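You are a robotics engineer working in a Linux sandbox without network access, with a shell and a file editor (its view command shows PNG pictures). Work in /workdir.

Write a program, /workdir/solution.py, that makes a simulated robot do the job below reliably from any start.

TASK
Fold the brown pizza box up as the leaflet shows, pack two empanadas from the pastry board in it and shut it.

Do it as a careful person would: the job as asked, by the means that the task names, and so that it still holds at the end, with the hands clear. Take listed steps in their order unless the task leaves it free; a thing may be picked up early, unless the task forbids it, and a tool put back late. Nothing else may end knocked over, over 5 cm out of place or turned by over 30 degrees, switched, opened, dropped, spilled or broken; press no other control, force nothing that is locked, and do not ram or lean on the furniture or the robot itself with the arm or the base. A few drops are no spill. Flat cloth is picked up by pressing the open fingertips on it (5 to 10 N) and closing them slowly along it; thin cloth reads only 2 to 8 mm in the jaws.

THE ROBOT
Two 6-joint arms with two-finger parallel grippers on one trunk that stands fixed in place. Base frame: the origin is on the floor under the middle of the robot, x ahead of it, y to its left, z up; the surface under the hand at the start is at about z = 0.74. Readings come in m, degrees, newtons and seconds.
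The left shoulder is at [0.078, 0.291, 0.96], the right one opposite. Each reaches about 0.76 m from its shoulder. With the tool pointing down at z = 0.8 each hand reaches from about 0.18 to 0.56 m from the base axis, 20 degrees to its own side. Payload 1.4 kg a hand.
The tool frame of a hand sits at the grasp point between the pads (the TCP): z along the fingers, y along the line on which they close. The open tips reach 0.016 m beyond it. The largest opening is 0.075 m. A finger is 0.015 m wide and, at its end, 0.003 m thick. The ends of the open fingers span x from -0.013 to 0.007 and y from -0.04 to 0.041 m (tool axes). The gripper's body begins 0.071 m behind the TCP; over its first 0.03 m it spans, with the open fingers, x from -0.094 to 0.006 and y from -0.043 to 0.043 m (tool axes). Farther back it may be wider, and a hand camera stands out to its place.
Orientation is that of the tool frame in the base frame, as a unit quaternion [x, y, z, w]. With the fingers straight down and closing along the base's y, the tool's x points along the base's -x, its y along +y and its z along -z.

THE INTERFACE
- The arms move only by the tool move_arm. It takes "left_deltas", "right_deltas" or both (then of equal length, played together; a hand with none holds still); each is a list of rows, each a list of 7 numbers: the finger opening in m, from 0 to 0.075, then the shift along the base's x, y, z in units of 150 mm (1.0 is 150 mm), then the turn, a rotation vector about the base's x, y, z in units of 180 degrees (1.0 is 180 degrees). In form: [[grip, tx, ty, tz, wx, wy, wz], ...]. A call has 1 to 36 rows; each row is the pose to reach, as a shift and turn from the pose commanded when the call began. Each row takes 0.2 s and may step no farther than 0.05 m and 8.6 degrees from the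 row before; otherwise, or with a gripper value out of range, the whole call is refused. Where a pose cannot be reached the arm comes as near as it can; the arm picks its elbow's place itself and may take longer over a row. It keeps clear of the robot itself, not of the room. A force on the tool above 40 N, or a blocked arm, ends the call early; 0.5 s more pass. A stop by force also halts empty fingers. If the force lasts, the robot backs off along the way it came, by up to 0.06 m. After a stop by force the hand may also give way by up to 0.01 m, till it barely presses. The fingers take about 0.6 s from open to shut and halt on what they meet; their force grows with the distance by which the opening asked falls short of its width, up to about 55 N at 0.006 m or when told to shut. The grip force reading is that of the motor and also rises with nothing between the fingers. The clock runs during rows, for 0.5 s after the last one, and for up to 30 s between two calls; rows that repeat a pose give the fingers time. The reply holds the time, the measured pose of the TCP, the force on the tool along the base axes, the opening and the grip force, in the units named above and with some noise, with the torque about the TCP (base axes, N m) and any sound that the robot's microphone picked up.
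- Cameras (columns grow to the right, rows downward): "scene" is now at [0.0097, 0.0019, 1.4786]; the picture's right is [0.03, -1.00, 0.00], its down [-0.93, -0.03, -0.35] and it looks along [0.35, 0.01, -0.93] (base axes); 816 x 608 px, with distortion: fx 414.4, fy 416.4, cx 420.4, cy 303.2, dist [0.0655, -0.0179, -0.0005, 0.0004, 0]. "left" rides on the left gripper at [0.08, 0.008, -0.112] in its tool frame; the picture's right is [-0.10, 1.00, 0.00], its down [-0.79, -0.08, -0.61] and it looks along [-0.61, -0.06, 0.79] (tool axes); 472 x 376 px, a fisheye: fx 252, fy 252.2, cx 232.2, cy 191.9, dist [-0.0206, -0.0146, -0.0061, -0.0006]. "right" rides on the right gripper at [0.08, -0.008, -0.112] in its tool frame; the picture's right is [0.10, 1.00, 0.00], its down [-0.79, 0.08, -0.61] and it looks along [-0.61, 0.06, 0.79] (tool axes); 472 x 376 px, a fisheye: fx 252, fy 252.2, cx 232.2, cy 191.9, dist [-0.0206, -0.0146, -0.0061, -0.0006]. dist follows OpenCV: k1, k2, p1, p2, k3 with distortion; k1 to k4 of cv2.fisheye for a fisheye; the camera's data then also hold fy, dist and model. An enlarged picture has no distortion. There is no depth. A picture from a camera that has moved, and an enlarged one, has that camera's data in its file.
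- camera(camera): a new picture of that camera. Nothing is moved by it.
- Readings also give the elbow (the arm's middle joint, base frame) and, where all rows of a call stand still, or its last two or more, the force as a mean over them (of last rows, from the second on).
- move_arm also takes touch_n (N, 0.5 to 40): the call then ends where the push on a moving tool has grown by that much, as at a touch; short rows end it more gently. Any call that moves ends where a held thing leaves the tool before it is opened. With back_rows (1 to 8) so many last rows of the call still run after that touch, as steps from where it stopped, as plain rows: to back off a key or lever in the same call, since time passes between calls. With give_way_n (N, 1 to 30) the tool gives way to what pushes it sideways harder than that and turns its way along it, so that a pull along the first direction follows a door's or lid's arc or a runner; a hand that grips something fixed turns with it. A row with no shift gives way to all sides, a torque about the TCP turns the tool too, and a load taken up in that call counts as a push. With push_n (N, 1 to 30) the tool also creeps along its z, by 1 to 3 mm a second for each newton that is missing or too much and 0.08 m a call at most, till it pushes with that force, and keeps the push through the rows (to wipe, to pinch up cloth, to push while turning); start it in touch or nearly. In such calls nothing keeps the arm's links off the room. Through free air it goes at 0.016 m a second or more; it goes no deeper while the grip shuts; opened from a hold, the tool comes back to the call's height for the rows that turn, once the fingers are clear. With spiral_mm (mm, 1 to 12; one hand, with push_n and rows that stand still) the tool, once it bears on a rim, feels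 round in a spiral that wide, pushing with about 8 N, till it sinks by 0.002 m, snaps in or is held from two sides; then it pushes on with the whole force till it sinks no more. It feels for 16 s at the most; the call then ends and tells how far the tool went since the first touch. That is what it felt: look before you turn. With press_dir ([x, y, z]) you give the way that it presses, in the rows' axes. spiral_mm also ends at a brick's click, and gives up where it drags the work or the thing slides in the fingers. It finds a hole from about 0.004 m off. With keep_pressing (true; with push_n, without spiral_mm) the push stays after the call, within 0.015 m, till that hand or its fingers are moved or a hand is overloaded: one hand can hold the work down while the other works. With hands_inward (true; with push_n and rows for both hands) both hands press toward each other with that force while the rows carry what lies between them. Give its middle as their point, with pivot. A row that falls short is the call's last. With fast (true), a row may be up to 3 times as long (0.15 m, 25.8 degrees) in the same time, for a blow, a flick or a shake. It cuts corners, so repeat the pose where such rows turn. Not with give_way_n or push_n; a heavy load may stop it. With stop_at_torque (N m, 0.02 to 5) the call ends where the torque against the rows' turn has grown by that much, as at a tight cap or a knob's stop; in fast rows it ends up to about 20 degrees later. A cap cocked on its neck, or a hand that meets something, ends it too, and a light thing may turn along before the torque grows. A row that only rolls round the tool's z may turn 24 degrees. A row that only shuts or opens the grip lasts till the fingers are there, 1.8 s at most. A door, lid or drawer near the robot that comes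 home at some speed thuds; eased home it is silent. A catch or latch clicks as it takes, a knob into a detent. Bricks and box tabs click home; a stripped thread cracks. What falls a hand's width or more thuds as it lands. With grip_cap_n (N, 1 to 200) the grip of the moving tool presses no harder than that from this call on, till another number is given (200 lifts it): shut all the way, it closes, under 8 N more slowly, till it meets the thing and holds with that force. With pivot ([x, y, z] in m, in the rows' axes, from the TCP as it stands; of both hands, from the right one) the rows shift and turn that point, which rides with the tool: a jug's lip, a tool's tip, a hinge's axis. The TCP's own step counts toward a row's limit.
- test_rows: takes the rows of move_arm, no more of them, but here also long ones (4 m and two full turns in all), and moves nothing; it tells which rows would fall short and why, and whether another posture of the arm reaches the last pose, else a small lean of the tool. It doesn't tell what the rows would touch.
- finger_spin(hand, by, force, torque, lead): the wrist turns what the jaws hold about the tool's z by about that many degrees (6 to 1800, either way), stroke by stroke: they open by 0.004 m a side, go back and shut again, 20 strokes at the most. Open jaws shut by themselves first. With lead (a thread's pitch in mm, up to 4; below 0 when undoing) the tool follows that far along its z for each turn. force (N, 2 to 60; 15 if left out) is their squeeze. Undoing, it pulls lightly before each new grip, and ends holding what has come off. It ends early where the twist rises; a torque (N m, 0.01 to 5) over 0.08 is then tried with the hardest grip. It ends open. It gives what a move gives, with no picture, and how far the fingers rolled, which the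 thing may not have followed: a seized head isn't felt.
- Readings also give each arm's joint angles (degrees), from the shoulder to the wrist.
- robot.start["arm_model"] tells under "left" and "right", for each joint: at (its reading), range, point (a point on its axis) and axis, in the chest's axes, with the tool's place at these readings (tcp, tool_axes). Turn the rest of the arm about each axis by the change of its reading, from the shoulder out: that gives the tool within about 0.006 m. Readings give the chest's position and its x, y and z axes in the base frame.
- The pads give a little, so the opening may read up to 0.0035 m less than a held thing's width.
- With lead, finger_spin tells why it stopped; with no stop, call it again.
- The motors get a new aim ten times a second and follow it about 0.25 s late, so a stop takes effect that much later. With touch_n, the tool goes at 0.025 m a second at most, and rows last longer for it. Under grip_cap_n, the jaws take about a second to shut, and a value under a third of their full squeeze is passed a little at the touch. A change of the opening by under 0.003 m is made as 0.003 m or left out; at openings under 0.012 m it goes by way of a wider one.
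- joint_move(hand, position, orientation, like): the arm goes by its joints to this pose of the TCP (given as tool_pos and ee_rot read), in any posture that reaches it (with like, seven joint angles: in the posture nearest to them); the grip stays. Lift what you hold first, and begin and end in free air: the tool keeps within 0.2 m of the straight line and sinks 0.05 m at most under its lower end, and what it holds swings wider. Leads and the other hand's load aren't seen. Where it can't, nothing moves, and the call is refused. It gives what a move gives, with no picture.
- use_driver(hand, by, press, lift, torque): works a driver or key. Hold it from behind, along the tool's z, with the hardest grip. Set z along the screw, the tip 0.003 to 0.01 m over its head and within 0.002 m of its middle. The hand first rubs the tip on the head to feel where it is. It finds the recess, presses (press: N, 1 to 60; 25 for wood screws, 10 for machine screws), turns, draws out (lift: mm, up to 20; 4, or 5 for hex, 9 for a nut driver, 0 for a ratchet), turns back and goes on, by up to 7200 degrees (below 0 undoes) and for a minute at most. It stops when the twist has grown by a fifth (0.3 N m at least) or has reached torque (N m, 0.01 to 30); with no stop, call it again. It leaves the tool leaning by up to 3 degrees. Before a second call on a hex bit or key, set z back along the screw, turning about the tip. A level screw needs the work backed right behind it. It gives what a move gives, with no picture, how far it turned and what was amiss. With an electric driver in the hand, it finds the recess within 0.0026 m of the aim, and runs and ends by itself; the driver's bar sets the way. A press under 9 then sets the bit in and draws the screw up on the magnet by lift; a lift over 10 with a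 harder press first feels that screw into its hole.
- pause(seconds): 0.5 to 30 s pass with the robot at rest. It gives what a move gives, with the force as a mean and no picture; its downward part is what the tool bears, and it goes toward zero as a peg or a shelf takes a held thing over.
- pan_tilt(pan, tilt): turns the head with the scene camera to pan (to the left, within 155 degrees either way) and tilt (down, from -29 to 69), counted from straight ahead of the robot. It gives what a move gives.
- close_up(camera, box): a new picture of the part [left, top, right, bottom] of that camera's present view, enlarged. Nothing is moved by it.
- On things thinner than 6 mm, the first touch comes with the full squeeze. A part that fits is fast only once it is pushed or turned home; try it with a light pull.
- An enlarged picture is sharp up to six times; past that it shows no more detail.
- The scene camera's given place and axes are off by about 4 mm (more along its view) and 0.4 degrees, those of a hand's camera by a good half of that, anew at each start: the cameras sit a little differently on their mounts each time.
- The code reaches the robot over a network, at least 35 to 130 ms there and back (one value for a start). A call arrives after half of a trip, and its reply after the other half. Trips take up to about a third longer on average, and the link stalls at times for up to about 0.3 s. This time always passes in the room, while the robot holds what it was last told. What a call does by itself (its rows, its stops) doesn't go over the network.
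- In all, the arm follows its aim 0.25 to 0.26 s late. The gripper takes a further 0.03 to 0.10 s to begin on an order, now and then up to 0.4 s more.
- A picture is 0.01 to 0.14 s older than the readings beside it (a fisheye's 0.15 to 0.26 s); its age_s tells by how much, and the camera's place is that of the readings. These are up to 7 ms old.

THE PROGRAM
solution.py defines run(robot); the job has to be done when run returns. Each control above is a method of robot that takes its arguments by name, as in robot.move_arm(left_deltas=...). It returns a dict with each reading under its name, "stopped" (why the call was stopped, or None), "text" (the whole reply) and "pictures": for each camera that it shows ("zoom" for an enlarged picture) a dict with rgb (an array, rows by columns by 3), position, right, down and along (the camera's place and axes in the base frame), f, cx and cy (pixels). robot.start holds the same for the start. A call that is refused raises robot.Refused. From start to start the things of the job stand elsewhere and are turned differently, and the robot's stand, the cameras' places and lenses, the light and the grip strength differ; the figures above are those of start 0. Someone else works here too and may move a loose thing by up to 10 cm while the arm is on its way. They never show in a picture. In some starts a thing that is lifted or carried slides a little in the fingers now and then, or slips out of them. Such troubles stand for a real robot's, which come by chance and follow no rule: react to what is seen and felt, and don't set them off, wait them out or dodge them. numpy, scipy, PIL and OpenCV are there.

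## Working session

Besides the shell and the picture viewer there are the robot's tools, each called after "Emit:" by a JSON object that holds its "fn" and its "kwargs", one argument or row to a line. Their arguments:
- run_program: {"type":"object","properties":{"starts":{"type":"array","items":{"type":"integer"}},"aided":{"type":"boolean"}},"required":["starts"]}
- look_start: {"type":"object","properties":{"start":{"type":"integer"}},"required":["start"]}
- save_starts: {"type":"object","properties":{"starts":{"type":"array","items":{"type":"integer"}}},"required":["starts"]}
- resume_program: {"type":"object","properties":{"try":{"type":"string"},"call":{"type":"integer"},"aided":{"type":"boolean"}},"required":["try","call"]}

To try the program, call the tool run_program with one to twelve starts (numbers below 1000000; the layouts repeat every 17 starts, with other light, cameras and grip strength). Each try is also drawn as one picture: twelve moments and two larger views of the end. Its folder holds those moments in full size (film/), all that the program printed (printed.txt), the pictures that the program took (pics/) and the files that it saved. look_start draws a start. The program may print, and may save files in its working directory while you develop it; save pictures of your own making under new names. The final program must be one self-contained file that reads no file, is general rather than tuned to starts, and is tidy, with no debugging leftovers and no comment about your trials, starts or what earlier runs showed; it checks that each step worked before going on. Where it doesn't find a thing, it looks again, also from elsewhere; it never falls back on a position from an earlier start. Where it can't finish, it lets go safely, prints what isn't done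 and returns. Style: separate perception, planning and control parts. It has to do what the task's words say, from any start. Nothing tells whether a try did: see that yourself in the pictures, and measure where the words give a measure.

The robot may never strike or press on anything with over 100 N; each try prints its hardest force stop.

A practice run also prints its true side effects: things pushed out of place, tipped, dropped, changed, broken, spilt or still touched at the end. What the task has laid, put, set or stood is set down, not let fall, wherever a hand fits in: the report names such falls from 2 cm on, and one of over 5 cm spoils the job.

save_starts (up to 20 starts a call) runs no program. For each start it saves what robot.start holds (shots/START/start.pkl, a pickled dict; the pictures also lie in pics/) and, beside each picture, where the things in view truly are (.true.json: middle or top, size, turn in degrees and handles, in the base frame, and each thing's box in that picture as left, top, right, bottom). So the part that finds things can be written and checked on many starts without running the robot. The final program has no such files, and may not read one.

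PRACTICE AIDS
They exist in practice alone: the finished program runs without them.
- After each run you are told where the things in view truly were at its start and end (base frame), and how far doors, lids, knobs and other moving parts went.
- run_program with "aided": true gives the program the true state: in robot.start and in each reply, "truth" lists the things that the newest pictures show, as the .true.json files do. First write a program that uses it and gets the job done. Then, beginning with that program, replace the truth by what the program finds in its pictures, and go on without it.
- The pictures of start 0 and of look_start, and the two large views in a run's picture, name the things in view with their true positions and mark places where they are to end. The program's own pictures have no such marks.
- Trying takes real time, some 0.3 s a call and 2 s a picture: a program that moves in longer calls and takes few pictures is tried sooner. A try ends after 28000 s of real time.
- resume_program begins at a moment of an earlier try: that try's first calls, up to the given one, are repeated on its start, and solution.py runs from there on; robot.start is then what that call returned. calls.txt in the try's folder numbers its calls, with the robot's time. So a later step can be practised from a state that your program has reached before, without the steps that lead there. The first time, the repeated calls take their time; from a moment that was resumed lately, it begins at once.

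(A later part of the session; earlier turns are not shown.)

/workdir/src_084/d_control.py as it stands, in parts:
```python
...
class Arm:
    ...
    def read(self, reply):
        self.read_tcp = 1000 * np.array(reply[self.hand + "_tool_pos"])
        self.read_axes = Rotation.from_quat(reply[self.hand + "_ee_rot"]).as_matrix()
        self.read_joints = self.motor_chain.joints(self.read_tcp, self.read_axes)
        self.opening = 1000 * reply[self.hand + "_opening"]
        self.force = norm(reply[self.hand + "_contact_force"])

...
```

Emit:
{"fn": "run_program", "kwargs": {
  "starts": [51,52,53,54,55,56,57,58,59,60],
  "aided": true
}}

```text
start 51: the program ran to its end; ended at 1709 s after 1158 calls; force stops 0; side effects: none; picture: runs/084_start51/film.png
truly, at the start (base frame, m): brown pizza box middle [0.261, 0.141, 0.741], turned -39.0 degrees; empanada middle [0.296, -0.126, 0.769], turned -121.0 degrees; brown pizza box inside top [0.262, 0.142, 0.743], turned -39.0 degrees; empanada middle [0.372, -0.18, 0.769], turned -133.0 degrees; pastry board middle [0.334, -0.153, 0.747], turned -126.0 degrees; brown pizza box back wall middle [0.323, 0.217, 0.741], turned to -0.0 degrees (shut 90.0, open 0.0); brown pizza box right back ear middle [0.403, 0.152, 0.741], turned to 0.0 degrees (shut 90.0, open 0.0); brown pizza box lid middle [0.381, 0.29, 0.741], turned to 0.0 degrees (shut 90.0, open 0.0); rusty sieve middle [0.42, -0.33, 0.786], turned -90.0 degrees; brown pizza box right lid wing middle [0.456, 0.233, 0.741], turned to 0.0 degrees (shut 90.0, open 0.0); brown pizza box right side middle [0.342, 0.076, 0.741], turned to 0.0 degrees (shut 90.0, open 0.0); brown pizza box left back ear middle [0.242, 0.281, 0.741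], turned to 0.0 degrees (shut 90.0, open 0.0); brown pizza box left lid wing middle [0.31, 0.35, 0.741], turned to 0.0 degrees (shut 90.0, open 0.0); brown pizza box left side middle [0.181, 0.205, 0.741], turned to 0.0 degrees (shut 90.0, open 0.0); brown pizza box right front ear middle [0.279, -0.002, 0.741], turned to -0.0 degrees (shut 90.0, open 0.0); brown pizza box lid flap middle [0.437, 0.359, 0.741], turned to 0.0 degrees (shut 90.0, open 0.0)
truly, at the end (base frame, m): brown pizza box middle [0.395, 0.121, 0.741], turned 4.0 degrees; empanada middle [0.296, -0.126, 0.769], turned -121.0 degrees; brown pizza box inside top [0.395, 0.123, 0.743], turned 4.0 degrees; empanada middle [0.372, -0.18, 0.769], turned -133.0 degrees; new sieve middle [0.31, -0.41, 0.786], turned -90.0 degrees; brown pizza box lid flap middle [0.379, 0.375, 0.819], turned to 51.5 degrees (shut 90.0, open 0.0); ring nut middle [0.21, -0.44, 0.75], turned 180.0 degrees; brown pizza box left lid wing middle [0.307, 0.297, 0.789], turned to 89.0 degrees (shut 90.0, open 0.0); rusty sieve middle [0.42, -0.33, 0.786], turned -90.0 degrees; brown pizza box lid middle [0.384, 0.306, 0.773], turned to 21.3 degrees (shut 90.0, open 0.0); brown pizza box right lid wing middle [0.462, 0.306, 0.789], turned to 87.4 degrees (shut 90.0, open 0.0); brown pizza box left back ear middle [0.333, 0.192, 0.764], turned to 87.6 degrees (shut 90.0, open 0.0); brown pizza box back wall middle [0.389, 0.219, 0.743], turned to 2.9 degrees (shut 90.0, open 0.0); brown pizza box right back ear middle [0.448, 0.202, 0.763], turned to 80.4 degrees (shut 90.0, open 0.0); scrap tray middle [0.31, -0.75, 0.755], turned -90.0 degrees; pastry board middle [0.334, -0.153, 0.747], turned -126.0 degrees
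truly, parts that move: brown pizza box back wall turns from 90 (shut) to 0 (open) degrees: -0 at the start, -0.3 to 22.9 on the way, 2.9 at the end; brown pizza box right back ear turns from 90 (shut) to 0 (open) degrees: 0 at the start, -49.1 to 172 on the way, 80.4 at the end; brown pizza box lid turns from 90 (shut) to 0 (open) degrees: 0 at the start, -0.3 to 61 on the way, 21.3 at the end; brown pizza box right lid wing turns from 90 (shut) to 0 (open) degrees: 0 at the start, 0 to 170.6 on the way, 87.4 at the end; brown pizza box right side turns from 90 (shut) to 0 (open) degrees: 0 at the start, 0 to 152.8 on the way, 88.8 at the end; brown pizza box left back ear turns from 90 (shut) to 0 (open) degrees: 0 at the start, -75.4 to 172 on the way, 87.6 at the end; brown pizza box left lid wing turns from 90 (shut) to 0 (open) degrees: 0 at the start, 0 to 171.2 on the way, 89 at the end; brown pizza box left side turns from 90 (shut) to 0 (open) degrees: 0 at the start, 0 to 160.2 on the way, 87.3 at the end
Gave up: could not crease the back wall. Not done: crease the back wall; pack two empanadas; shut the lid.

start 52: the program ran to its end; ended at 1089 s after 865 calls; force stops 0; side effects: none; picture: runs/084_start52/film.png
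truly, at the start (base frame, m): brown pizza box middle [0.357, 0.154, 0.741], turned 29.0 degrees; empanada middle [0.447, -0.182, 0.769], turned 130.0 degrees; brown pizza box inside top [0.356, 0.156, 0.743], turned 29.0 degrees; empanada middle [0.511, -0.114, 0.769], turned 142.0 degrees; new sieve middle [0.41, -0.46, 0.786], turned -90.0 degrees; ring nut middle [0.31, -0.49, 0.75], turned 180.0 degrees; brown pizza box left side middle [0.267, 0.104, 0.741], turned to 0.0 degrees (shut 90.0, open 0.0); brown pizza box back wall middle [0.309, 0.24, 0.741], turned to -0.0 degrees (shut 90.0, open 0.0); brown pizza box left back ear middle [0.22, 0.19, 0.741], turned to 0.0 degrees (shut 90.0, open 0.0); brown pizza box front wall middle [0.404, 0.068, 0.741], turned to -0.0 degrees (shut 90.0, open 0.0); brown pizza box left front ear middle [0.315, 0.017, 0.741], turned to -0.0 degrees (shut 90.0, open 0.0); brown pizza box right side middle [0.447, 0.204, 0.741], turned to 0.0 degrees (shut 90.0, open 0.0); brown pizza box wall top middle [0.416, 0.046, 0.741], turned to -0.0 degrees (shut 90.0, open 0.0); brown pizza box right back ear middle [0.4, 0.289, 0.741], turned to 0.0 degrees (shut 90.0, open 0.0); rusty sieve middle [0.52, -0.38, 0.786], turned -90.0 degrees; brown pizza box lid middle [0.264, 0.322, 0.741], turned to -0.0 degrees (shut 90.0, open 0.0)
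truly, at the end (base frame, m): brown pizza box middle [0.382, 0.068, 0.741], turned 3.0 degrees; empanada middle [0.411, 0.077, 0.758], turned -84.0 degrees; brown pizza box inside top [0.382, 0.07, 0.743], turned 3.0 degrees; empanada middle [0.347, 0.069, 0.758], turned 94.0 degrees; ring nut middle [0.31, -0.49, 0.75], turned 180.0 degrees; new sieve middle [0.41, -0.46, 0.786], turned -90.0 degrees; rusty sieve middle [0.52, -0.38, 0.786], turned -90.0 degrees; brown pizza box left back ear middle [0.321, 0.139, 0.763], turned to 89.3 degrees (shut 90.0, open 0.0); brown pizza box back wall middle [0.378, 0.146, 0.763], turned to 87.2 degrees (shut 90.0, open 0.0); brown pizza box right back ear middle [0.436, 0.144, 0.763], turned to 89.3 degrees (shut 90.0, open 0.0); brown pizza box left lid wing middle [0.304, 0.07, 0.765], turned to 89.2 degrees (shut 90.0, open 0.0); brown pizza box lid middle [0.381, 0.076, 0.781], turned to 95.4 degrees (shut 90.0, open 0.0); brown pizza box left side middle [0.3, 0.065, 0.763], turned to 89.7 degrees (shut 90.0, open 0.0); scrap tray middle [0.41, -0.8, 0.755], turned -90.0 degrees; pastry board middle [0.479, -0.148, 0.747], turned 137.0 degrees
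truly, parts that move: brown pizza box left side turns from 90 (shut) to 0 (open) degrees: 0 at the start, 0 to 154.2 on the way, 89.7 at the end; brown pizza box back wall turns from 90 (shut) to 0 (open) degrees: -0 at the start, -0.1 to 90.6 on the way, 87.2 at the end; brown pizza box left back ear turns from 90 (shut) to 0 (open) degrees: 0 at the start, -53.5 to 170 on the way, 89.3 at the end; brown pizza box front wall turns from 90 (shut) to 0 (open) degrees: -0 at the start, -0.1 to 92.4 on the way, 89.5 at the end; brown pizza box left front ear turns from 90 (shut) to 0 (open) degrees: -0 at the start, -53.6 to 172 on the way, 89.6 at the end; brown pizza box right side turns from 90 (shut) to 0 (open) degrees: 0 at the start, 0 to 159.8 on the way, 89.7 at the end; brown pizza box wall top turns from 90 (shut) to 0 (open) degrees: -0 at the start, -0 to 79.6 on the way, 75.8 at the end; brown pizza box right back ear turns from 90 (shut) to 0 (open) degrees: 0 at the start, -74.3 to 168.8 on the way, 89.3 at the end

start 53: the program ran to its end; ended at 1090 s after 879 calls; force stops 0; side effects: none; picture: runs/084_start53/film.png
truly, at the start (base frame, m): brown pizza box middle [0.512, -0.047, 0.741], turned 29.0 degrees; empanada middle [0.444, -0.356, 0.769], turned -159.0 degrees; brown pizza box inside top [0.511, -0.045, 0.743], turned 29.0 degrees; empanada middle [0.401, -0.274, 0.769], turned -147.0 degrees; pastry board middle [0.423, -0.315, 0.747], turned -152.0 degrees; brown pizza box lid flap middle [0.375, 0.197, 0.741], turned to 0.0 degrees (shut 90.0, open 0.0); new sieve middle [0.46, -0.51, 0.786], turned -90.0 degrees; ring nut middle [0.36, -0.54, 0.75], turned 180.0 degrees; brown pizza box left front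 ear middle [0.471, -0.185, 0.741], turned to -0.0 degrees (shut 90.0, open 0.0); rusty sieve middle [0.57, -0.43, 0.786], turned -90.0 degrees; brown pizza box lid middle [0.418, 0.12, 0.741], turned to 0.0 degrees (shut 90.0, open 0.0); brown pizza box right lid wing middle [0.498, 0.168, 0.741], turned to 0.0 degrees (shut 90.0, open 0.0); brown pizza box left side middle [0.422, -0.097, 0.741], turned to 0.0 degrees (shut 90.0, open 0.0); brown pizza box left lid wing middle [0.336, 0.077, 0.741], turned to 0.0 degrees (shut 90.0, open 0.0); brown pizza box inner wall middle [0.584, -0.175, 0.741], turned to 0.0 degrees (shut 90.0, open 0.0); brown pizza box wall top middle [0.572, -0.154, 0.741], turned to -0.0 degrees (shut 90.0, open 0.0)
truly, at the end (base frame, m): brown pizza box middle [0.393, 0.027, 0.741], turned -2.0 degrees; brown pizza box inside top [0.393, 0.029, 0.743], turned -2.0 degrees; ring nut middle [0.36, -0.54, 0.75], turned 180.0 degrees; new sieve middle [0.46, -0.51, 0.786], turned -90.0 degrees; pastry board middle [0.423, -0.315, 0.747], turned -152.0 degrees; rusty sieve middle [0.57, -0.43, 0.786], turned -90.0 degrees; brown pizza box left back ear middle [0.339, 0.103, 0.763], turned to 89.3 degrees (shut 90.0, open 0.0); brown pizza box back wall middle [0.397, 0.105, 0.763], turned to 87.2 degrees (shut 90.0, open 0.0)
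truly, parts that move: brown pizza box lid flap turns from 90 (shut) to 0 (open) degrees: 0 at the start, 0 to 108.2 on the way, 84.1 at the end; brown pizza box left front ear turns from 90 (shut) to 0 (open) degrees: -0 at the start, -74.8 to 170.4 on the way, 89.5 at the end; brown pizza box lid turns from 90 (shut) to 0 (open) degrees: 0 at the start, -1.9 to 95.4 on the way, 95.4 at the end; brown pizza box right lid wing turns from 90 (shut) to 0 (open) degrees: 0 at the start, 0 to 172 on the way, 90.6 at the end; brown pizza box left side turns from 90 (shut) to 0 (open) degrees: 0 at the start, 0 to 159.9 on the way, 89.7 at the end; brown pizza box left lid wing turns from 90 (shut) to 0 (open) degrees: 0 at the start, 0 to 172 on the way, 89.3 at the end; brown pizza box inner wall turns from 90 (shut) to 0 (open) degrees: 0 at the start, 0 to 109.1 on the way, 90.1 at the end; brown pizza box wall top turns from 90 (shut) to 0 (open) degrees: -0 at the start, -0 to 97.9 on the way, 88.9 at the end

start 54: the program ran to its end; ended at 1259 s after 953 calls; force stops 1, the hardest at 40 N; side effects: none; picture: runs/084_start54/film.png
truly, at the start (base frame, m): brown pizza box middle [0.393, 0.173, 0.741], turned -12.0 degrees; empanada middle [0.413, -0.222, 0.769], turned -37.0 degrees; brown pizza box inside top [0.393, 0.175, 0.743], turned -12.0 degrees; empanada middle [0.475, -0.153, 0.769], turned -49.0 degrees; pastry board middle [0.444, -0.187, 0.747], turned -42.0 degrees; brown pizza box left side middle [0.292, 0.195, 0.741], turned to 0.0 degrees (shut 90.0, open 0.0); brown pizza box left front ear middle [0.272, 0.096, 0.741], turned to -0.0 degrees (shut 90.0, open 0.0); brown pizza box front wall middle [0.373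, 0.077, 0.741], turned to -0.0 degrees (shut 90.0, open 0.0); brown pizza box wall top middle [0.368, 0.053, 0.741], turned to -0.0 degrees (shut 90.0, open 0.0); brown pizza box inner wall middle [0.363, 0.029, 0.741], turned to 0.0 degrees (shut 90.0, open 0.0); brown pizza box left back ear middle [0.313, 0.29, 0.741], turned to 0.0 degrees (shut 90.0, open 0.0); brown pizza box back wall middle [0.413, 0.27, 0.741], turned to -0.0 degrees (shut 90.0, open 0.0); brown pizza box right side middle [0.494, 0.152, 0.741], turned to 0.0 degrees (shut 90.0, open 0.0); rusty sieve middle [0.52, -0.38, 0.786], turned -90.0 degrees; brown pizza box right front ear middle [0.473, 0.054, 0.741], turned to -0.0 degrees (shut 90.0, open 0.0); new sieve middle [0.41, -0.46, 0.786], turned -90.0 degrees
truly, at the end (base frame, m): brown pizza box middle [0.386, 0.086, 0.741], turned 5.0 degrees; empanada middle [0.418, 0.096, 0.758], turned 88.0 degrees; brown pizza box inside top [0.386, 0.088, 0.743], turned 5.0 degrees; empanada middle [0.353, 0.092, 0.758], turned 90.0 degrees; ring nut middle [0.31, -0.49, 0.75], turned 180.0 degrees; new sieve middle [0.41, -0.46, 0.786], turned -90.0 degrees; rusty sieve middle [0.52, -0.38, 0.786], turned -90.0 degrees; brown pizza box left back ear middle [0.324, 0.155, 0.763], turned to 89.4 degrees (shut 90.0, open 0.0); brown pizza box back wall middle [0.38, 0.163, 0.763], turned to 87.2 degrees (shut 90.0, open 0.0); pastry board middle [0.444, -0.187, 0.747], turned -42.0 degrees; brown pizza box right back ear middle [0.437, 0.164, 0.763], turned to 89.3 degrees (shut 90.0, open 0.0); brown pizza box left lid wing middle [0.309, 0.085, 0.765], turned to 89.9 degrees (shut 90.0, open 0.0); brown pizza box lid middle [0.385, 0.093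, 0.781], turned to 95.4 degrees (shut 90.0, open 0.0); brown pizza box left side middle [0.305, 0.079, 0.763], turned to 90.7 degrees (shut 90.0, open 0.0); scrap tray middle [0.41, -0.8, 0.755], turned -90.0 degrees
truly, parts that move: brown pizza box left side turns from 90 (shut) to 0 (open) degrees: 0 at the start, 0 to 162 on the way, 90.7 at the end; brown pizza box left front ear turns from 90 (shut) to 0 (open) degrees: -0 at the start, -76.3 to 172 on the way, 89.6 at the end; brown pizza box front wall turns from 90 (shut) to 0 (open) degrees: -0 at the start, -0.1 to 90.9 on the way, 89.3 at the end; brown pizza box wall top turns from 90 (shut) to 0 (open) degrees: -0 at the start, -0 to 98.3 on the way, 92.2 at the end; brown pizza box inner wall turns from 90 (shut) to 0 (open) degrees: 0 at the start, 0 to 109.5 on the way, 86.9 at the end; brown pizza box left back ear turns from 90 (shut) to 0 (open) degrees: 0 at the start, -76.8 to 172 on the way, 89.4 at the end; brown pizza box back wall turns from 90 (shut) to 0 (open) degrees: -0 at the start, -0.2 to 90.6 on the way, 87.2 at the end; brown pizza box right side turns from 90 (shut) to 0 (open) degrees: 0 at the start, 0 to 149.2 on the way, 89.7 at the end

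start 55: the program ran to its end; ended at 1193 s after 920 calls; force stops 1, the hardest at 40 N; side effects: none; picture: runs/084_start55/film.png
truly, at the start (base frame, m): brown pizza box middle [0.274, 0.017, 0.741], turned -13.0 degrees; empanada middle [0.252, -0.275, 0.769], turned -106.0 degrees; brown pizza box inside top [0.274, 0.019, 0.743], turned -13.0 degrees; empanada middle [0.339, -0.309, 0.769], turned -118.0 degrees; pastry board middle [0.295, -0.292, 0.747], turned -111.0 degrees; rusty sieve middle [0.42, -0.48, 0.786], turned -90.0 degrees; brown pizza box back wall middle [0.296, 0.113, 0.741], turned to -0.0 degrees (shut 90.0, open 0.0); brown pizza box right side middle [0.375, -0.006, 0.741], turned to 0.0 degrees (shut 90.0, open 0.0); brown pizza box front wall middle [0.252, -0.079, 0.741], turned to -0.0 degrees (shut 90.0, open 0.0); brown pizza box left side middle [0.173, 0.04, 0.741], turned to 0.0 degrees (shut 90.0, open 0.0); brown pizza box wall top middle [0.247, -0.103, 0.741], turned to -0.0 degrees (shut 90.0, open 0.0); brown pizza box right back ear middle [0.396, 0.09, 0.741], turned to 0.0 degrees (shut 90.0, open 0.0); brown pizza box left back ear middle [0.195, 0.135, 0.741], turned to 0.0 degrees (shut 90.0, open 0.0); brown pizza box right front ear middle [0.352, -0.104, 0.741], turned to -0.0 degrees (shut 90.0, open 0.0); brown pizza box left front ear middle [0.151, -0.058, 0.741], turned to -0.0 degrees (shut 90.0, open 0.0); brown pizza box inner wall middle [0.241, -0.127, 0.741], turned to 0.0 degrees (shut 90.0, open 0.0)
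truly, at the end (base frame, m): brown pizza box middle [0.392, 0.075, 0.741], turned 1.0 degrees; empanada middle [0.423, 0.07, 0.758], turned -93.0 degrees; brown pizza box inside top [0.392, 0.077, 0.743], turned 1.0 degrees; empanada middle [0.359, 0.071, 0.758], turned -90.0 degrees; new sieve middle [0.31, -0.56, 0.786], turned -90.0 degrees; rusty sieve middle [0.42, -0.48, 0.786], turned -90.0 degrees; ring nut middle [0.21, -0.59, 0.75], turned 180.0 degrees; pastry board middle [0.295, -0.292, 0.747], turned -111.0 degrees; brown pizza box left back ear middle [0.334, 0.148, 0.763], turned to 89.3 degrees (shut 90.0, open 0.0); brown pizza box back wall middle [0.391, 0.153, 0.763], turned to 87.2 degrees (shut 90.0, open 0.0); brown pizza box right back ear middle [0.448, 0.149, 0.763], turned to 89.3 degrees (shut 90.0, open 0.0); leaflet middle [0.658, -0.548, 0.873], turned -84.0 degrees; brown pizza box left lid wing middle [0.315, 0.079, 0.765], turned to 89.0 degrees (shut 90.0, open 0.0); brown pizza box left side middle [0.311, 0.074, 0.763], turned to 89.8 degrees (shut 90.0, open 0.0); brown pizza box lid middle [0.392, 0.082, 0.781], turned to 95.4 degrees (shut 90.0, open 0.0)
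truly, parts that move: brown pizza box back wall turns from 90 (shut) to 0 (open) degrees: -0 at the start, -0.5 to 90.6 on the way, 87.2 at the end; brown pizza box right side turns from 90 (shut) to 0 (open) degrees: 0 at the start, 0 to 145.7 on the way, 89.7 at the end; brown pizza box front wall turns from 90 (shut) to 0 (open) degrees: -0 at the start, -0.1 to 90.7 on the way, 89.4 at the end; brown pizza box left side turns from 90 (shut) to 0 (open) degrees: 0 at the start, 0 to 160.4 on the way, 89.8 at the end; brown pizza box wall top turns from 90 (shut) to 0 (open) degrees: -0 at the start, -0 to 98.1 on the way, 83.3 at the end; brown pizza box right back ear turns from 90 (shut) to 0 (open) degrees: 0 at the start, -21.8 to 169.3 on the way, 89.3 at the end; brown pizza box left back ear turns from 90 (shut) to 0 (open) degrees: 0 at the start, -76 to 172 on the way, 89.3 at the end; brown pizza box right front ear turns from 90 (shut) to 0 (open) degrees: -0 at the start, -26.5 to 170.9 on the way, 89.5 at the end

start 56: the program ran to its end; ended at 1397 s after 1053 calls; force stops 0; side effects: none; picture: runs/084_start56/film.png
truly, at the start (base frame, m): brown pizza box middle [0.465, 0.065, 0.741], turned -13.0 degrees; empanada middle [0.547, -0.222, 0.769], turned -75.0 degrees; brown pizza box inside top [0.466, 0.067, 0.743], turned -13.0 degrees; empanada middle [0.639, -0.206, 0.769], turned -87.0 degrees; ring nut middle [0.41, -0.49, 0.75], turned 180.0 degrees; brown pizza box left lid wing middle [0.418, 0.275, 0.741], turned to 0.0 degrees (shut 90.0, open 0.0); new sieve middle [0.51, -0.46, 0.786], turned -90.0 degrees; brown pizza box lid flap middle [0.529, 0.338, 0.741], turned to 0.0 degrees (shut 90.0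, open 0.0); brown pizza box left back ear middle [0.387, 0.184, 0.741], turned to 0.0 degrees (shut 90.0, open 0.0); brown pizza box lid middle [0.509, 0.252, 0.741], turned to 0.0 degrees (shut 90.0, open 0.0); brown pizza box back wall middle [0.488, 0.161, 0.741], turned to -0.0 degrees (shut 90.0, open 0.0); brown pizza box left side middle [0.365, 0.089, 0.741], turned to 0.0 degrees (shut 90.0, open 0.0); brown pizza box right lid wing middle [0.6, 0.233, 0.741], turned to 0.0 degrees (shut 90.0, open 0.0)
truly, at the end (base frame, m): brown pizza box middle [0.439, 0.079, 0.741], turned -8.0 degrees; empanada middle [0.68, -0.213, 0.769], turned -106.0 degrees; brown pizza box inside top [0.44, 0.081, 0.743], turned -8.0 degrees; empanada middle [0.467, 0.08, 0.758], turned -100.0 degrees; brown pizza box lid flap middle [0.474, 0.313, 0.863], turned to 36.0 degrees (shut 90.0, open 0.0); brown pizza box left lid wing middle [0.387, 0.253, 0.821], turned to 89.7 degrees (shut 90.0, open 0.0); ring nut middle [0.41, -0.49, 0.75], turned 180.0 degrees; new sieve middle [0.51, -0.46, 0.786], turned -90.0 degrees; brown pizza box lid middle [0.464, 0.249, 0.806], turned to -0.1 degrees (shut 90.0, open 0.0); brown pizza box left back ear middle [0.393, 0.162, 0.763], turned to 86.7 degrees (shut 90.0, open 0.0); brown pizza box right lid wing middle [0.539, 0.231, 0.821], turned to 90.6 degrees (shut 90.0, open 0.0); brown pizza box back wall middle [0.453, 0.173, 0.754], turned to 34.5 degrees (shut 90.0, open 0.0); brown pizza box left side middle [0.358, 0.091, 0.763], turned to 88.8 degrees (shut 90.0, open 0.0); rusty sieve middle [0.62, -0.38, 0.786], turned -90.0 degrees; brown pizza box right back ear middle [0.507, 0.145, 0.763], turned to 87.2 degrees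 (shut 90.0, open 0.0)
truly, parts that move: brown pizza box left lid wing turns from 90 (shut) to 0 (open) degrees: 0 at the start, 0 to 172 on the way, 89.7 at the end; brown pizza box lid flap turns from 90 (shut) to 0 (open) degrees: 0 at the start, 0 to 95.4 on the way, 36 at the end; brown pizza box left back ear turns from 90 (shut) to 0 (open) degrees: 0 at the start, -35 to 167.3 on the way, 86.7 at the end; brown pizza box lid turns from 90 (shut) to 0 (open) degrees: 0 at the start, -0.3 to 6.2 on the way, -0.1 at the end; brown pizza box back wall turns from 90 (shut) to 0 (open) degrees: -0 at the start, -0.5 to 90.6 on the way, 34.5 at the end; brown pizza box left side turns from 90 (shut) to 0 (open) degrees: 0 at the start, 0 to 148.9 on the way, 88.8 at the end; brown pizza box right lid wing turns from 90 (shut) to 0 (open) degrees: 0 at the start, 0 to 172 on the way, 90.6 at the end; brown pizza box right back ear turns from 90 (shut) to 0 (open) degrees: 0 at the start, -32.6 to 169.2 on the way, 87.2 at the end
Gave up: could not pack two empanadas. Not done: pack two empanadas; shut the lid.

start 57: the program ran to its end; ended at 1442 s after 1084 calls; force stops 0; side effects: none; picture: runs/084_start57/film.png
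truly, at the start (base frame, m): brown pizza box middle [0.473, 0.114, 0.741], turned -34.0 degrees; empanada middle [0.475, -0.25, 0.769], turned 164.0 degrees; brown pizza box inside top [0.474, 0.116, 0.743], turned -34.0 degrees; empanada middle [0.49, -0.158, 0.769], turned 176.0 degrees; ring nut middle [0.41, -0.49, 0.75], turned 180.0 degrees; new sieve middle [0.51, -0.46, 0.786], turned -90.0 degrees; brown pizza box left lid wing middle [0.504, 0.327, 0.741], turned to 0.0 degrees (shut 90.0, open 0.0); brown pizza box left back ear middle [0.442, 0.253, 0.741], turned to 0.0 degrees (shut 90.0, open 0.0); rusty sieve middle [0.62, -0.38, 0.786], turned -90.0 degrees; scrap tray middle [0.51, -0.8, 0.755], turned -90.0 degrees; brown pizza box lid flap middle [0.629, 0.346, 0.741], turned to 0.0 degrees (shut 90.0, open 0.0); brown pizza box lid middle [0.579, 0.273, 0.741], turned to 0.0 degrees (shut 90.0, open 0.0); brown pizza box left side middle [0.387, 0.172, 0.741], turned to 0.0 degrees (shut 90.0, open 0.0); pastry board middle [0.483, -0.204, 0.747], turned 171.0 degrees; brown pizza box back wall middle [0.527, 0.196, 0.741], turned to -0.0 degrees (shut 90.0, open 0.0)
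truly, at the end (base frame, m): brown pizza box middle [0.432, 0.055, 0.741], turned -5.0 degrees; brown pizza box inside top [0.432, 0.057, 0.743], turned -5.0 degrees; ring nut middle [0.41, -0.49, 0.75], turned 180.0 degrees; new sieve middle [0.51, -0.46, 0.786], turned -90.0 degrees; brown pizza box left back ear middle [0.381, 0.133, 0.763], turned to 89.9 degrees (shut 90.0, open 0.0); pastry board middle [0.483, -0.204, 0.747], turned 171.0 degrees; rusty sieve middle [0.62, -0.38, 0.786], turned -90.0 degrees; brown pizza box back wall middle [0.438, 0.132, 0.763], turned to 87.5 degrees (shut 90.0, open 0.0); brown pizza box left lid wing middle [0.355, 0.066, 0.765], turned to 89.7 degrees (shut 90.0, open 0.0)
truly, parts that move: brown pizza box left lid wing turns from 90 (shut) to 0 (open) degrees: 0 at the start, 0 to 172 on the way, 89.7 at the end; brown pizza box left back ear turns from 90 (shut) to 0 (open) degrees: 0 at the start, -43.4 to 171.1 on the way, 89.9 at the end; brown pizza box lid flap turns from 90 (shut) to 0 (open) degrees: 0 at the start, 0 to 106.6 on the way, 84.5 at the end; brown pizza box lid turns from 90 (shut) to 0 (open) degrees: 0 at the start, -2 to 95.1 on the way, 95.1 at the end; brown pizza box left side turns from 90 (shut) to 0 (open) degrees: 0 at the start, 0 to 151.2 on the way, 89.6 at the end; brown pizza box back wall turns from 90 (shut) to 0 (open) degrees: -0 at the start, -0.7 to 90.7 on the way, 87.5 at the end; brown pizza box left front ear turns from 90 (shut) to 0 (open) degrees: -0 at the start, -43.4 to 172 on the way, 89.5 at the end; brown pizza box right back ear turns from 90 (shut) to 0 (open) degrees: 0 at the start, -44.2 to 170 on the way, 89.2 at the end

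start 58: the program ran to its end; ended at 1140 s after 915 calls; force stops 1, the hardest at 40 N; side effects: none; picture: runs/084_start58/film.png
truly, at the start (base frame, m): brown pizza box middle [0.488, 0.172, 0.741], turned 32.0 degrees; empanada middle [0.46, -0.153, 0.769], turned 113.0 degrees; brown pizza box inside top [0.488, 0.173, 0.743], turned 32.0 degrees; empanada middle [0.371, -0.18, 0.769], turned 101.0 degrees; new sieve middle [0.46, -0.51, 0.786], turned -90.0 degrees; ring nut middle [0.36, -0.54, 0.75], turned 180.0 degrees; brown pizza box lid flap middle [0.342, 0.41, 0.741], turned to 0.0 degrees (shut 90.0, open 0.0); rusty sieve middle [0.57, -0.43, 0.786], turned -90.0 degrees; brown pizza box right lid wing middle [0.466, 0.386, 0.741], turned to 0.0 degrees (shut 90.0, open 0.0); brown pizza box lid middle [0.388, 0.334, 0.741], turned to 0.0 degrees (shut 90.0, open 0.0); brown pizza box left lid wing middle [0.307, 0.288, 0.741], turned to 0.0 degrees (shut 90.0, open 0.0); brown pizza box back wall middle [0.437, 0.255, 0.741], turned to -0.0 degrees (shut 90.0, open 0.0); brown pizza box right back ear middle [0.525, 0.309, 0.741], turned to 0.0 degrees (shut 90.0, open 0.0); pastry board middle [0.416, -0.167, 0.747], turned 108.0 degrees; brown pizza box left back ear middle [0.35, 0.201, 0.741], turned to 0.0 degrees (shut 90.0, open 0.0); scrap tray middle [0.46, -0.85, 0.755], turned -90.0 degrees
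truly, at the end (base frame, m): brown pizza box middle [0.393, 0.071, 0.741], turned -7.0 degrees; empanada middle [0.427, 0.059, 0.758], turned 78.0 degrees; brown pizza box inside top [0.393, 0.072, 0.743], turned -7.0 degrees; empanada middle [0.359, 0.067, 0.758], turned 85.0 degrees; ring nut middle [0.36, -0.54, 0.75], turned 180.0 degrees; new sieve middle [0.46, -0.51, 0.786], turned -90.0 degrees; rusty sieve middle [0.57, -0.43, 0.786], turned -90.0 degrees; brown pizza box left back ear middle [0.345, 0.15, 0.763], turned to 89.4 degrees (shut 90.0, open 0.0); brown pizza box back wall middle [0.402, 0.148, 0.763], turned to 87.2 degrees (shut 90.0, open 0.0); pastry board middle [0.416, -0.167, 0.747], turned 108.0 degrees; brown pizza box left lid wing middle [0.317, 0.085, 0.765], turned to 88.6 degrees (shut 90.0, open 0.0); brown pizza box right back ear middle [0.458, 0.137, 0.763], turned to 89.3 degrees (shut 90.0, open 0.0); brown pizza box left side middle [0.312, 0.08, 0.763], turned to 90.1 degrees (shut 90.0, open 0.0); brown pizza box lid middle [0.394, 0.078, 0.781], turned to 95.4 degrees (shut 90.0, open 0.0)
truly, parts that move: brown pizza box lid flap turns from 90 (shut) to 0 (open) degrees: 0 at the start, 0 to 106 on the way, 84.1 at the end; brown pizza box right lid wing turns from 90 (shut) to 0 (open) degrees: 0 at the start, 0 to 170.9 on the way, 88.7 at the end; brown pizza box lid turns from 90 (shut) to 0 (open) degrees: 0 at the start, -2.4 to 95.5 on the way, 95.4 at the end; brown pizza box left lid wing turns from 90 (shut) to 0 (open) degrees: 0 at the start, 0 to 172 on the way, 88.6 at the end; brown pizza box back wall turns from 90 (shut) to 0 (open) degrees: -0 at the start, -0.5 to 90.6 on the way, 87.2 at the end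; brown pizza box right back ear turns from 90 (shut) to 0 (open) degrees: 0 at the start, -22.3 to 169.2 on the way, 89.3 at the end; brown pizza box left back ear turns from 90 (shut) to 0 (open) degrees: 0 at the start, -75.7 to 172 on the way, 89.4 at the end; brown pizza box left side turns from 90 (shut) to 0 (open) degrees: 0 at the start, 0 to 160 on the way, 90.1 at the end

start 59: the program ran to its end; ended at 1309 s after 965 calls; force stops 0; side effects: none; picture: runs/084_start59/film.png
truly, at the start (base frame, m): brown pizza box middle [0.459, 0.096, 0.741], turned -12.0 degrees; empanada middle [0.572, -0.232, 0.769], turned -106.0 degrees; brown pizza box inside top [0.46, 0.098, 0.743], turned -12.0 degrees; empanada middle [0.48, -0.217, 0.769], turned -94.0 degrees; ring nut middle [0.41, -0.54, 0.75], turned 180.0 degrees; brown pizza box left lid wing middle [0.408, 0.305, 0.741], turned to 0.0 degrees (shut 90.0, open 0.0); new sieve middle [0.51, -0.51, 0.786], turned -90.0 degrees; brown pizza box left back ear middle [0.379, 0.213, 0.741], turned to 0.0 degrees (shut 90.0, open 0.0); brown pizza box lid flap middle [0.516, 0.37, 0.741], turned to 0.0 degrees (shut 90.0, open 0.0); brown pizza box lid middle [0.498, 0.283, 0.741], turned to 0.0 degrees (shut 90.0, open 0.0); brown pizza box back wall middle [0.479, 0.192, 0.741], turned to -0.0 degrees (shut 90.0, open 0.0); brown pizza box left side middle [0.358, 0.117, 0.741], turned to 0.0 degrees (shut 90.0, open 0.0); rusty sieve middle [0.62, -0.43, 0.786], turned -90.0 degrees; brown pizza box right lid wing middle [0.59, 0.267, 0.741], turned to 0.0 degrees (shut 90.0, open 0.0)
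truly, at the end (base frame, m): brown pizza box middle [0.425, 0.072, 0.741], turned -15.0 degrees; empanada middle [0.455, 0.063, 0.758], turned -104.0 degrees; brown pizza box inside top [0.426, 0.074, 0.743], turned -15.0 degrees; empanada middle [0.395, 0.084, 0.758], turned -101.0 degrees; ring nut middle [0.41, -0.54, 0.75], turned 180.0 degrees; new sieve middle [0.51, -0.51, 0.786], turned -90.0 degrees; brown pizza box left back ear middle [0.39, 0.158, 0.763], turned to 89.3 degrees (shut 90.0, open 0.0); rusty sieve middle [0.62, -0.43, 0.786], turned -90.0 degrees; pastry board middle [0.526, -0.225, 0.747], turned -99.0 degrees; brown pizza box back wall middle [0.446, 0.147, 0.763], turned to 87.2 degrees (shut 90.0, open 0.0); brown pizza box left lid wing middle [0.352, 0.097, 0.765], turned to 89.3 degrees (shut 90.0, open 0.0); brown pizza box left side middle [0.347, 0.094, 0.763], turned to 89.7 degrees (shut 90.0, open 0.0)
truly, parts that move: brown pizza box left lid wing turns from 90 (shut) to 0 (open) degrees: 0 at the start, 0 to 172 on the way, 89.3 at the end; brown pizza box left back ear turns from 90 (shut) to 0 (open) degrees: 0 at the start, -33 to 172 on the way, 89.3 at the end; brown pizza box lid flap turns from 90 (shut) to 0 (open) degrees: 0 at the start, 0 to 108.1 on the way, 84.2 at the end; brown pizza box lid turns from 90 (shut) to 0 (open) degrees: 0 at the start, -0.1 to 95.4 on the way, 95.4 at the end; brown pizza box back wall turns from 90 (shut) to 0 (open) degrees: -0 at the start, -0.4 to 90.6 on the way, 87.2 at the end; brown pizza box left side turns from 90 (shut) to 0 (open) degrees: 0 at the start, 0 to 148.3 on the way, 89.7 at the end; brown pizza box right lid wing turns from 90 (shut) to 0 (open) degrees: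 0 at the start, 0 to 172 on the way, 90.6 at the end; brown pizza box right back ear turns from 90 (shut) to 0 (open) degrees: 0 at the start, -26.7 to 170.4 on the way, 89.3 at the end

start 60: the program ran to its end; ended at 1404 s after 996 calls; force stops 0; side effects: empanada was let fall 3 cm into its place; picture: runs/084_start60/film.png
truly, at the start (base frame, m): brown pizza box middle [0.426, 0.262, 0.741], turned 5.0 degrees; empanada middle [0.5, -0.061, 0.769], turned 145.0 degrees; brown pizza box inside top [0.426, 0.264, 0.743], turned 5.0 degrees; empanada middle [0.44, -0.132, 0.769], turned 133.0 degrees; new sieve middle [0.46, -0.36, 0.786], turned -90.0 degrees; ring nut middle [0.36, -0.39, 0.75], turned 180.0 degrees; brown pizza box left side middle [0.323, 0.253, 0.741], turned to 0.0 degrees (shut 90.0, open 0.0); brown pizza box left front ear middle [0.333, 0.153, 0.741], turned to -0.0 degrees (shut 90.0, open 0.0); brown pizza box left back ear middle [0.315, 0.35, 0.741], turned to 0.0 degrees (shut 90.0, open 0.0); brown pizza box front wall middle [0.435, 0.164, 0.741], turned to -0.0 degrees (shut 90.0, open 0.0); brown pizza box back wall middle [0.417, 0.36, 0.741], turned to -0.0 degrees (shut 90.0, open 0.0); brown pizza box wall top middle [0.437, 0.139, 0.741], turned to -0.0 degrees (shut 90.0, open 0.0); rusty sieve middle [0.57, -0.28, 0.786], turned -90.0 degrees; brown pizza box inner wall middle [0.44, 0.115, 0.741], turned to 0.0 degrees (shut 90.0, open 0.0); brown pizza box left lid wing middle [0.315, 0.447, 0.741], turned to 0.0 degrees (shut 90.0, open 0.0); scrap tray middle [0.46, -0.7, 0.755], turned -90.0 degrees
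truly, at the end (base frame, m): brown pizza box middle [0.372, 0.146, 0.741], turned -13.0 degrees; empanada middle [0.406, 0.134, 0.758], turned -105.0 degrees; brown pizza box inside top [0.372, 0.148, 0.743], turned -13.0 degrees; empanada middle [0.34, 0.159, 0.758], turned -102.0 degrees; ring nut middle [0.36, -0.39, 0.75], turned 180.0 degrees; new sieve middle [0.46, -0.36, 0.786], turned -90.0 degrees; brown pizza box left back ear middle [0.333, 0.231, 0.763], turned to 89.4 degrees (shut 90.0, open 0.0); brown pizza box back wall middle [0.39, 0.222, 0.763], turned to 87.1 degrees (shut 90.0, open 0.0); brown pizza box left lid wing middle [0.298, 0.168, 0.767], turned to 89.4 degrees (shut 90.0, open 0.0); brown pizza box left side middle [0.293, 0.165, 0.763], turned to 89.8 degrees (shut 90.0, open 0.0); brown pizza box lid middle [0.374, 0.153, 0.783], turned to 93.8 degrees (shut 90.0, open 0.0); brown pizza box right back ear middle [0.445, 0.205, 0.763], turned to 89.3 degrees (shut 90.0, open 0.0); scrap tray middle [0.46, -0.7, 0.755], turned -90.0 degrees; rusty sieve middle [0.57, -0.28, 0.786], turned -90.0 degrees; brown pizza box left front ear middle [0.302, 0.087, 0.763], turned to 89.5 degrees (shut 90.0, open 0.0); brown pizza box right lid wing middle [0.448, 0.133, 0.767], turned to 91.4 degrees (shut 90.0, open 0.0)
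truly, parts that move: brown pizza box left side turns from 90 (shut) to 0 (open) degrees: 0 at the start, 0 to 162 on the way, 89.8 at the end; brown pizza box left front ear turns from 90 (shut) to 0 (open) degrees: -0 at the start, -76.9 to 172 on the way, 89.5 at the end; brown pizza box left back ear turns from 90 (shut) to 0 (open) degrees: 0 at the start, -77.2 to 172 on the way, 89.4 at the end; brown pizza box front wall turns from 90 (shut) to 0 (open) degrees: -0 at the start, -0.1 to 92.3 on the way, 89.3 at the end; brown pizza box back wall turns from 90 (shut) to 0 (open) degrees: -0 at the start, -0.4 to 90.6 on the way, 87.1 at the end; brown pizza box wall top turns from 90 (shut) to 0 (open) degrees: -0 at the start, -0 to 94.4 on the way, 87.8 at the end; brown pizza box inner wall turns from 90 (shut) to 0 (open) degrees: 0 at the start, 0 to 108.8 on the way, 91.2 at the end; brown pizza box left lid wing turns from 90 (shut) to 0 (open) degrees: 0 at the start, 0 to 172 on the way, 89.4 at the end
```

View /workdir/runs/084_start52/film.png

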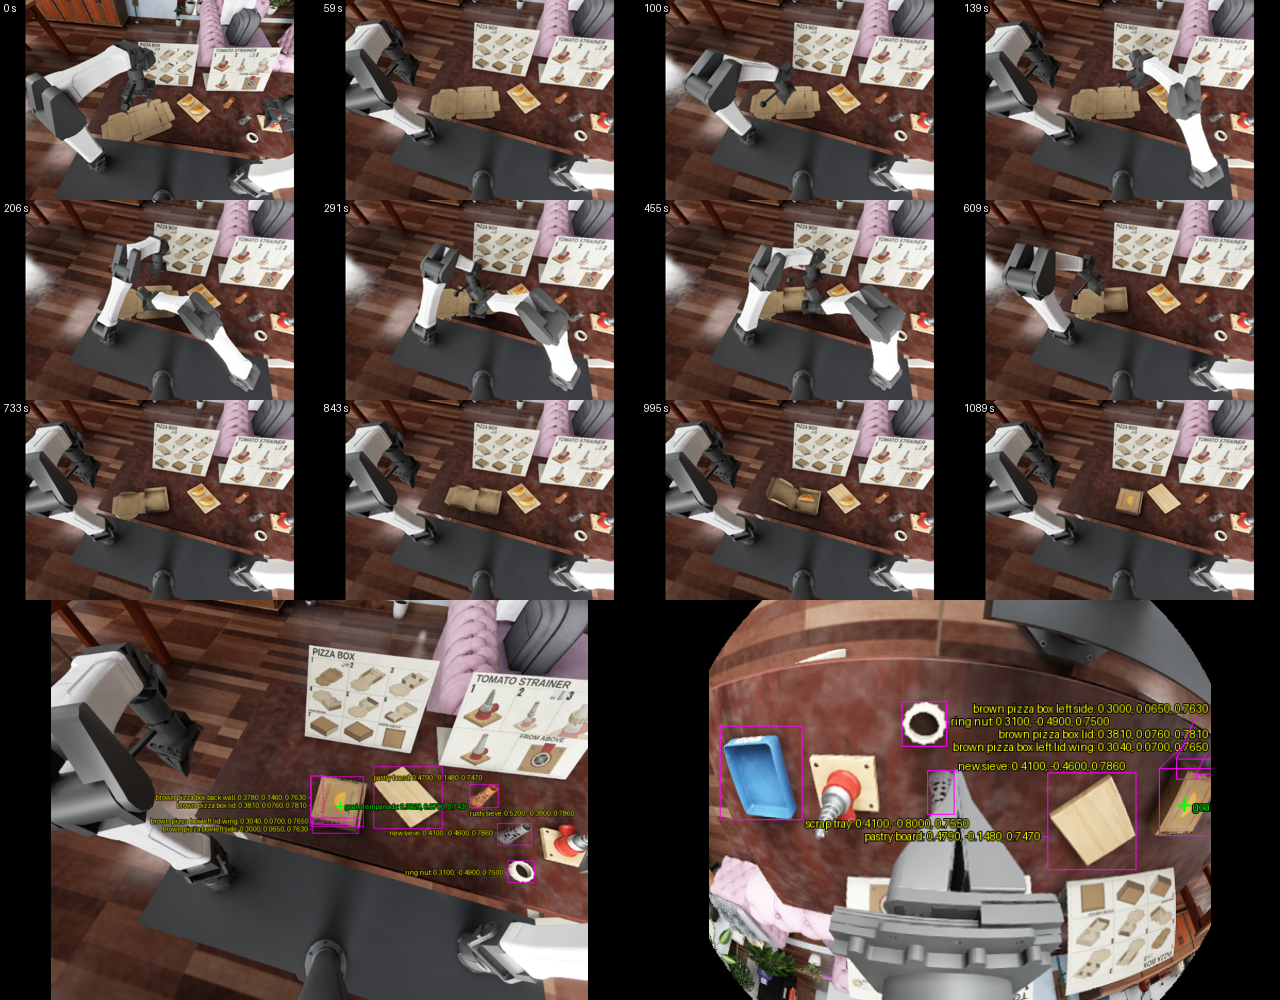

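```bash
cd /workdir; cat > dev/sb.py <<'EOF'
import sys,re,glob
for f in sorted(glob.glob(f'/workdir/runs/{sys.argv[1]}/log.txt')):
    L=open(f).read().split('\n'); steps={}
    for l in L:
        if ' STEP ' in l: k=l.split('STEP ')[1].split(' box')[0]; steps[k]=steps.get(k,0)+1
    print('==',f.split('/')[3],' '.join(''.join(w[0] for w in k.replace('the ','').split()[:4])+str(n) for k,n in steps.items()),'reloc',sum('relocation' in l for l in L),'clicks',sum(l.count('click') for l in L if 'TEXT heard' in l))
    for l in L:
        if any(k in l for k in ('SETBACK','CRASH','STOP','GAVE')) or ('heard' in l and 'click' not in l): print('   ',l[:150].replace('SETBACK ',''))
        if ' END ' in l: print('   ',l.split('TRUE')[1])
EOF
python3 dev/sb.py '084*'
```

```text
== 084_start51 rfs6 rns3 fnbe1 fnfe1 ffbe1 fffe2 sns1 ffwo6 blfw6 blnw3 blfu4 cbw4 reloc 8 clicks 2
    246 426s raise the far side the hands cannot reach
    550 863s fold the far front ear in right hand would fall short: row 9, 10 (row 9: the arm would meet the robot's body; short by 0.012 m and 2.
    737 1092s fold the front wall over and click its tabs in the wall is not between the fingers
    792 1155s fold the front wall over and click its tabs in the wall is not between the fingers
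    832 1199s fold the front wall over and click its tabs in the wall is not between the fingers
    1117 1602s crease the back wall no free way for the right hand
    1152 1644s crease the back wall no place for the box
    1156 1644s crease the back wall no place for the box
     BW=3 FBE=80 FFE=81 FS=89 FW=87 FL=52 W=13 IW=37 L=21 NBE=88 NFE=89 NS=87 NW=89 WT=25 |395,121,4
== 084_start52 rfs2 rns2 fnbe1 fnfe1 ffbe1 fffe1 ffwo4 blfw4 blnw3 blfu3 cbw1 pte2 sl1 reloc 2 clicks 2
    398 512s fold the front wall over and click its tabs in the fingers missed the edge
     BW=87 FBE=89 FFE=90 FS=90 FW=90 FL=84 W=90 IW=103 L=95 NBE=89 NFE=90 NS=90 NW=89 WT=76 |382,68,3
== 084_start53 rfs2 rns2 fnbe1 fnfe1 ffbe1 fffe1 sfs1 ffwo2 blfw3 blnw3 blfu3 cbw1 pte2 sl2 reloc 2 clicks 2
     BW=87 FBE=89 FFE=90 FS=90 FW=91 FL=84 W=89 IW=90 L=95 NBE=89 NFE=90 NS=90 NW=89 WT=89 |393,27,-2
== 084_start54 rfs5 rns2 fnbe1 fnfe1 ffbe1 fffe1 sfs1 ffwo2 blfw4 blnw3 blfu3 cbw1 pte2 sl1 reloc 3 clicks 2
    156 226s raise the far side the fingers missed the edge
    175 255s STOP stopped in row 6 (left hand): the force on the tool passed its limit at 40 N (the readings are from after the stop); the commanded pose 
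    175 255s raise the far side stopped in row 6 (left hand): the force on the tool passed its limit at 40 N (the readings are from after the stop
    311 412s raise the near side right hand would fall short: row 11, 12, 13 (row 11: the arm would meet the other arm; short by 0.008 m and 0.0 d
     BW=87 FBE=89 FFE=90 FS=90 FW=91 FL=84 W=89 IW=87 L=95 NBE=89 NFE=90 NS=91 NW=90 WT=92 |386,86,5
== 084_start55 rfs2 rns2 fnbe1 fnfe1 ffbe1 fffe1 sfs1 sns1 ffwo2 blfw3 blnw3 blfu3 cbw1 pte2 sl1 reloc 4 clicks 2
    908 1177s STOP stopped in row 8 (left hand): the force on the tool passed its limit at 40 N (the readings are from after the stop); the commanded pose
    908 1177s shut the lid stopped in row 8 (left hand): the force on the tool passed its limit at 40 N (the readings are from after the stop); th
     BW=87 FBE=89 FFE=90 FS=90 FW=89 FL=84 W=89 IW=96 L=95 NBE=89 NFE=90 NS=90 NW=89 WT=83 |392,75,1
== 084_start56 rfs3 rns2 fnbe1 fnfe1 ffbe1 fffe1 sfs1 sns2 ffwo3 blfw6 blnw3 blfu3 cbw1 pte9 reloc 3 clicks 2
    147 183s raise the far side the left hand cannot reach
    440 592s straighten the near side no free way for the right hand
    903 1223s STOP stopped in row 4 (right hand): the held thing left the tool; the commanded pose is now the measured one
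    903 1223s pack two empanadas the empanada slipped
    928 1251s pack two empanadas the empanada is not in the fingers
    949 1276s STOP stopped in row 5 (right hand): the held thing left the tool; the commanded pose is now the measured one
    949 1276s pack two empanadas the empanada slipped
    974 1303s STOP stopped in row 12 (right hand): the held thing left the tool; the commanded pose is now the measured one
    976 1306s pack two empanadas the empanada is not in the fingers
    999 1332s STOP stopped in row 6 (right hand): the held thing left the tool; the commanded pose is now the measured one
    999 1332s pack two empanadas the empanada slipped
    1043 1377s pack two empanadas no place for the box
    1047 1377s pack two empanadas no place for the box
    1051 1377s pack two empanadas no place for the box
     BW=34 FBE=87 FFE=90 FS=89 FW=91 FL=36 W=89 IW=98 NBE=87 NFE=90 NS=89 NW=90 WT=81 |439,79,-8
== 084_start57 rfs2 rns3 fnbe1 fnfe1 ffbe1 fffe1 sfs1 ffwo3 blfw4 blnw3 blfu3 cbw1 pte2 sl2 reloc 7 clicks 2
    303 410s raise the near side the side does not go over
     BW=88 FBE=89 FFE=90 FS=90 FW=90 FL=84 W=89 IW=89 L=95 NBE=90 NFE=90 NS=90 NW=90 WT=90 |432,55,-5
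== 084_start58 rfs2 rns2 fnbe1 fnfe1 ffbe1 fffe1 sfs1 ffwo2 blfw3 blnw3 blfu3 cbw1 pte2 sl1 reloc 4 clicks 2
    268 316s raise the near side right hand would fall short: row 11, 12, 13 (row 11: the arm would meet the other arm; short by 0.007 m and 0.0 d
    273 316s in recovery the left hand cannot rise
    545 684s STOP stopped in row 6 (left hand): the force on the tool passed its limit at 40 N (the readings are from after the stop); the commanded pose 
    545 684s bend the lid's far wing up stopped in row 6 (left hand): the force on the tool passed its limit at 40 N (the readings are from after 
     BW=87 FBE=89 FFE=90 FS=90 FW=89 FL=84 W=89 IW=93 L=95 NBE=89 NFE=90 NS=90 NW=89 WT=86 |393,71,-7
== 084_start59 rfs4 rns2 fnbe1 fnfe1 ffbe1 fffe1 sfs1 sns1 ffwo3 blfw3 blnw3 blfu3 cbw1 pte2 sl1 reloc 4 clicks 2
    160 208s raise the far side the left hand cannot reach
     BW=87 FBE=89 FFE=90 FS=90 FW=91 FL=84 W=89 IW=95 L=95 NBE=89 NFE=90 NS=90 NW=89 WT=84 |425,72,-15
== 084_start60 rfs2 rns3 fnbe1 fnfe1 ffbe1 fffe1 ffwo5 blfw3 blnw3 blfu4 cbw1 pte3 sl1 reloc 5 clicks 2
    241 330s raise the near side right hand would fall short: row 11, 12, 13 (row 11: the arm would meet the other arm; short by 0.007 m and 0.0 d
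    287 378s raise the near side right hand would fall short: row 13, 14 (row 13: the arm would meet the other arm; short by 0.006 m and 0.0 degre
    511 772s fold the front wall over and click its tabs in the hands cannot reach
    900 1299s STOP stopped in row 8 (right hand): the held thing left the tool; the commanded pose is now the measured one
    900 1299s pack two empanadas the empanada slipped
     BW=87 FBE=89 FFE=90 FS=90 FW=91 FL=86 W=89 IW=91 L=94 NBE=89 NFE=90 NS=90 NW=89 WT=88 |372,146,-13
```

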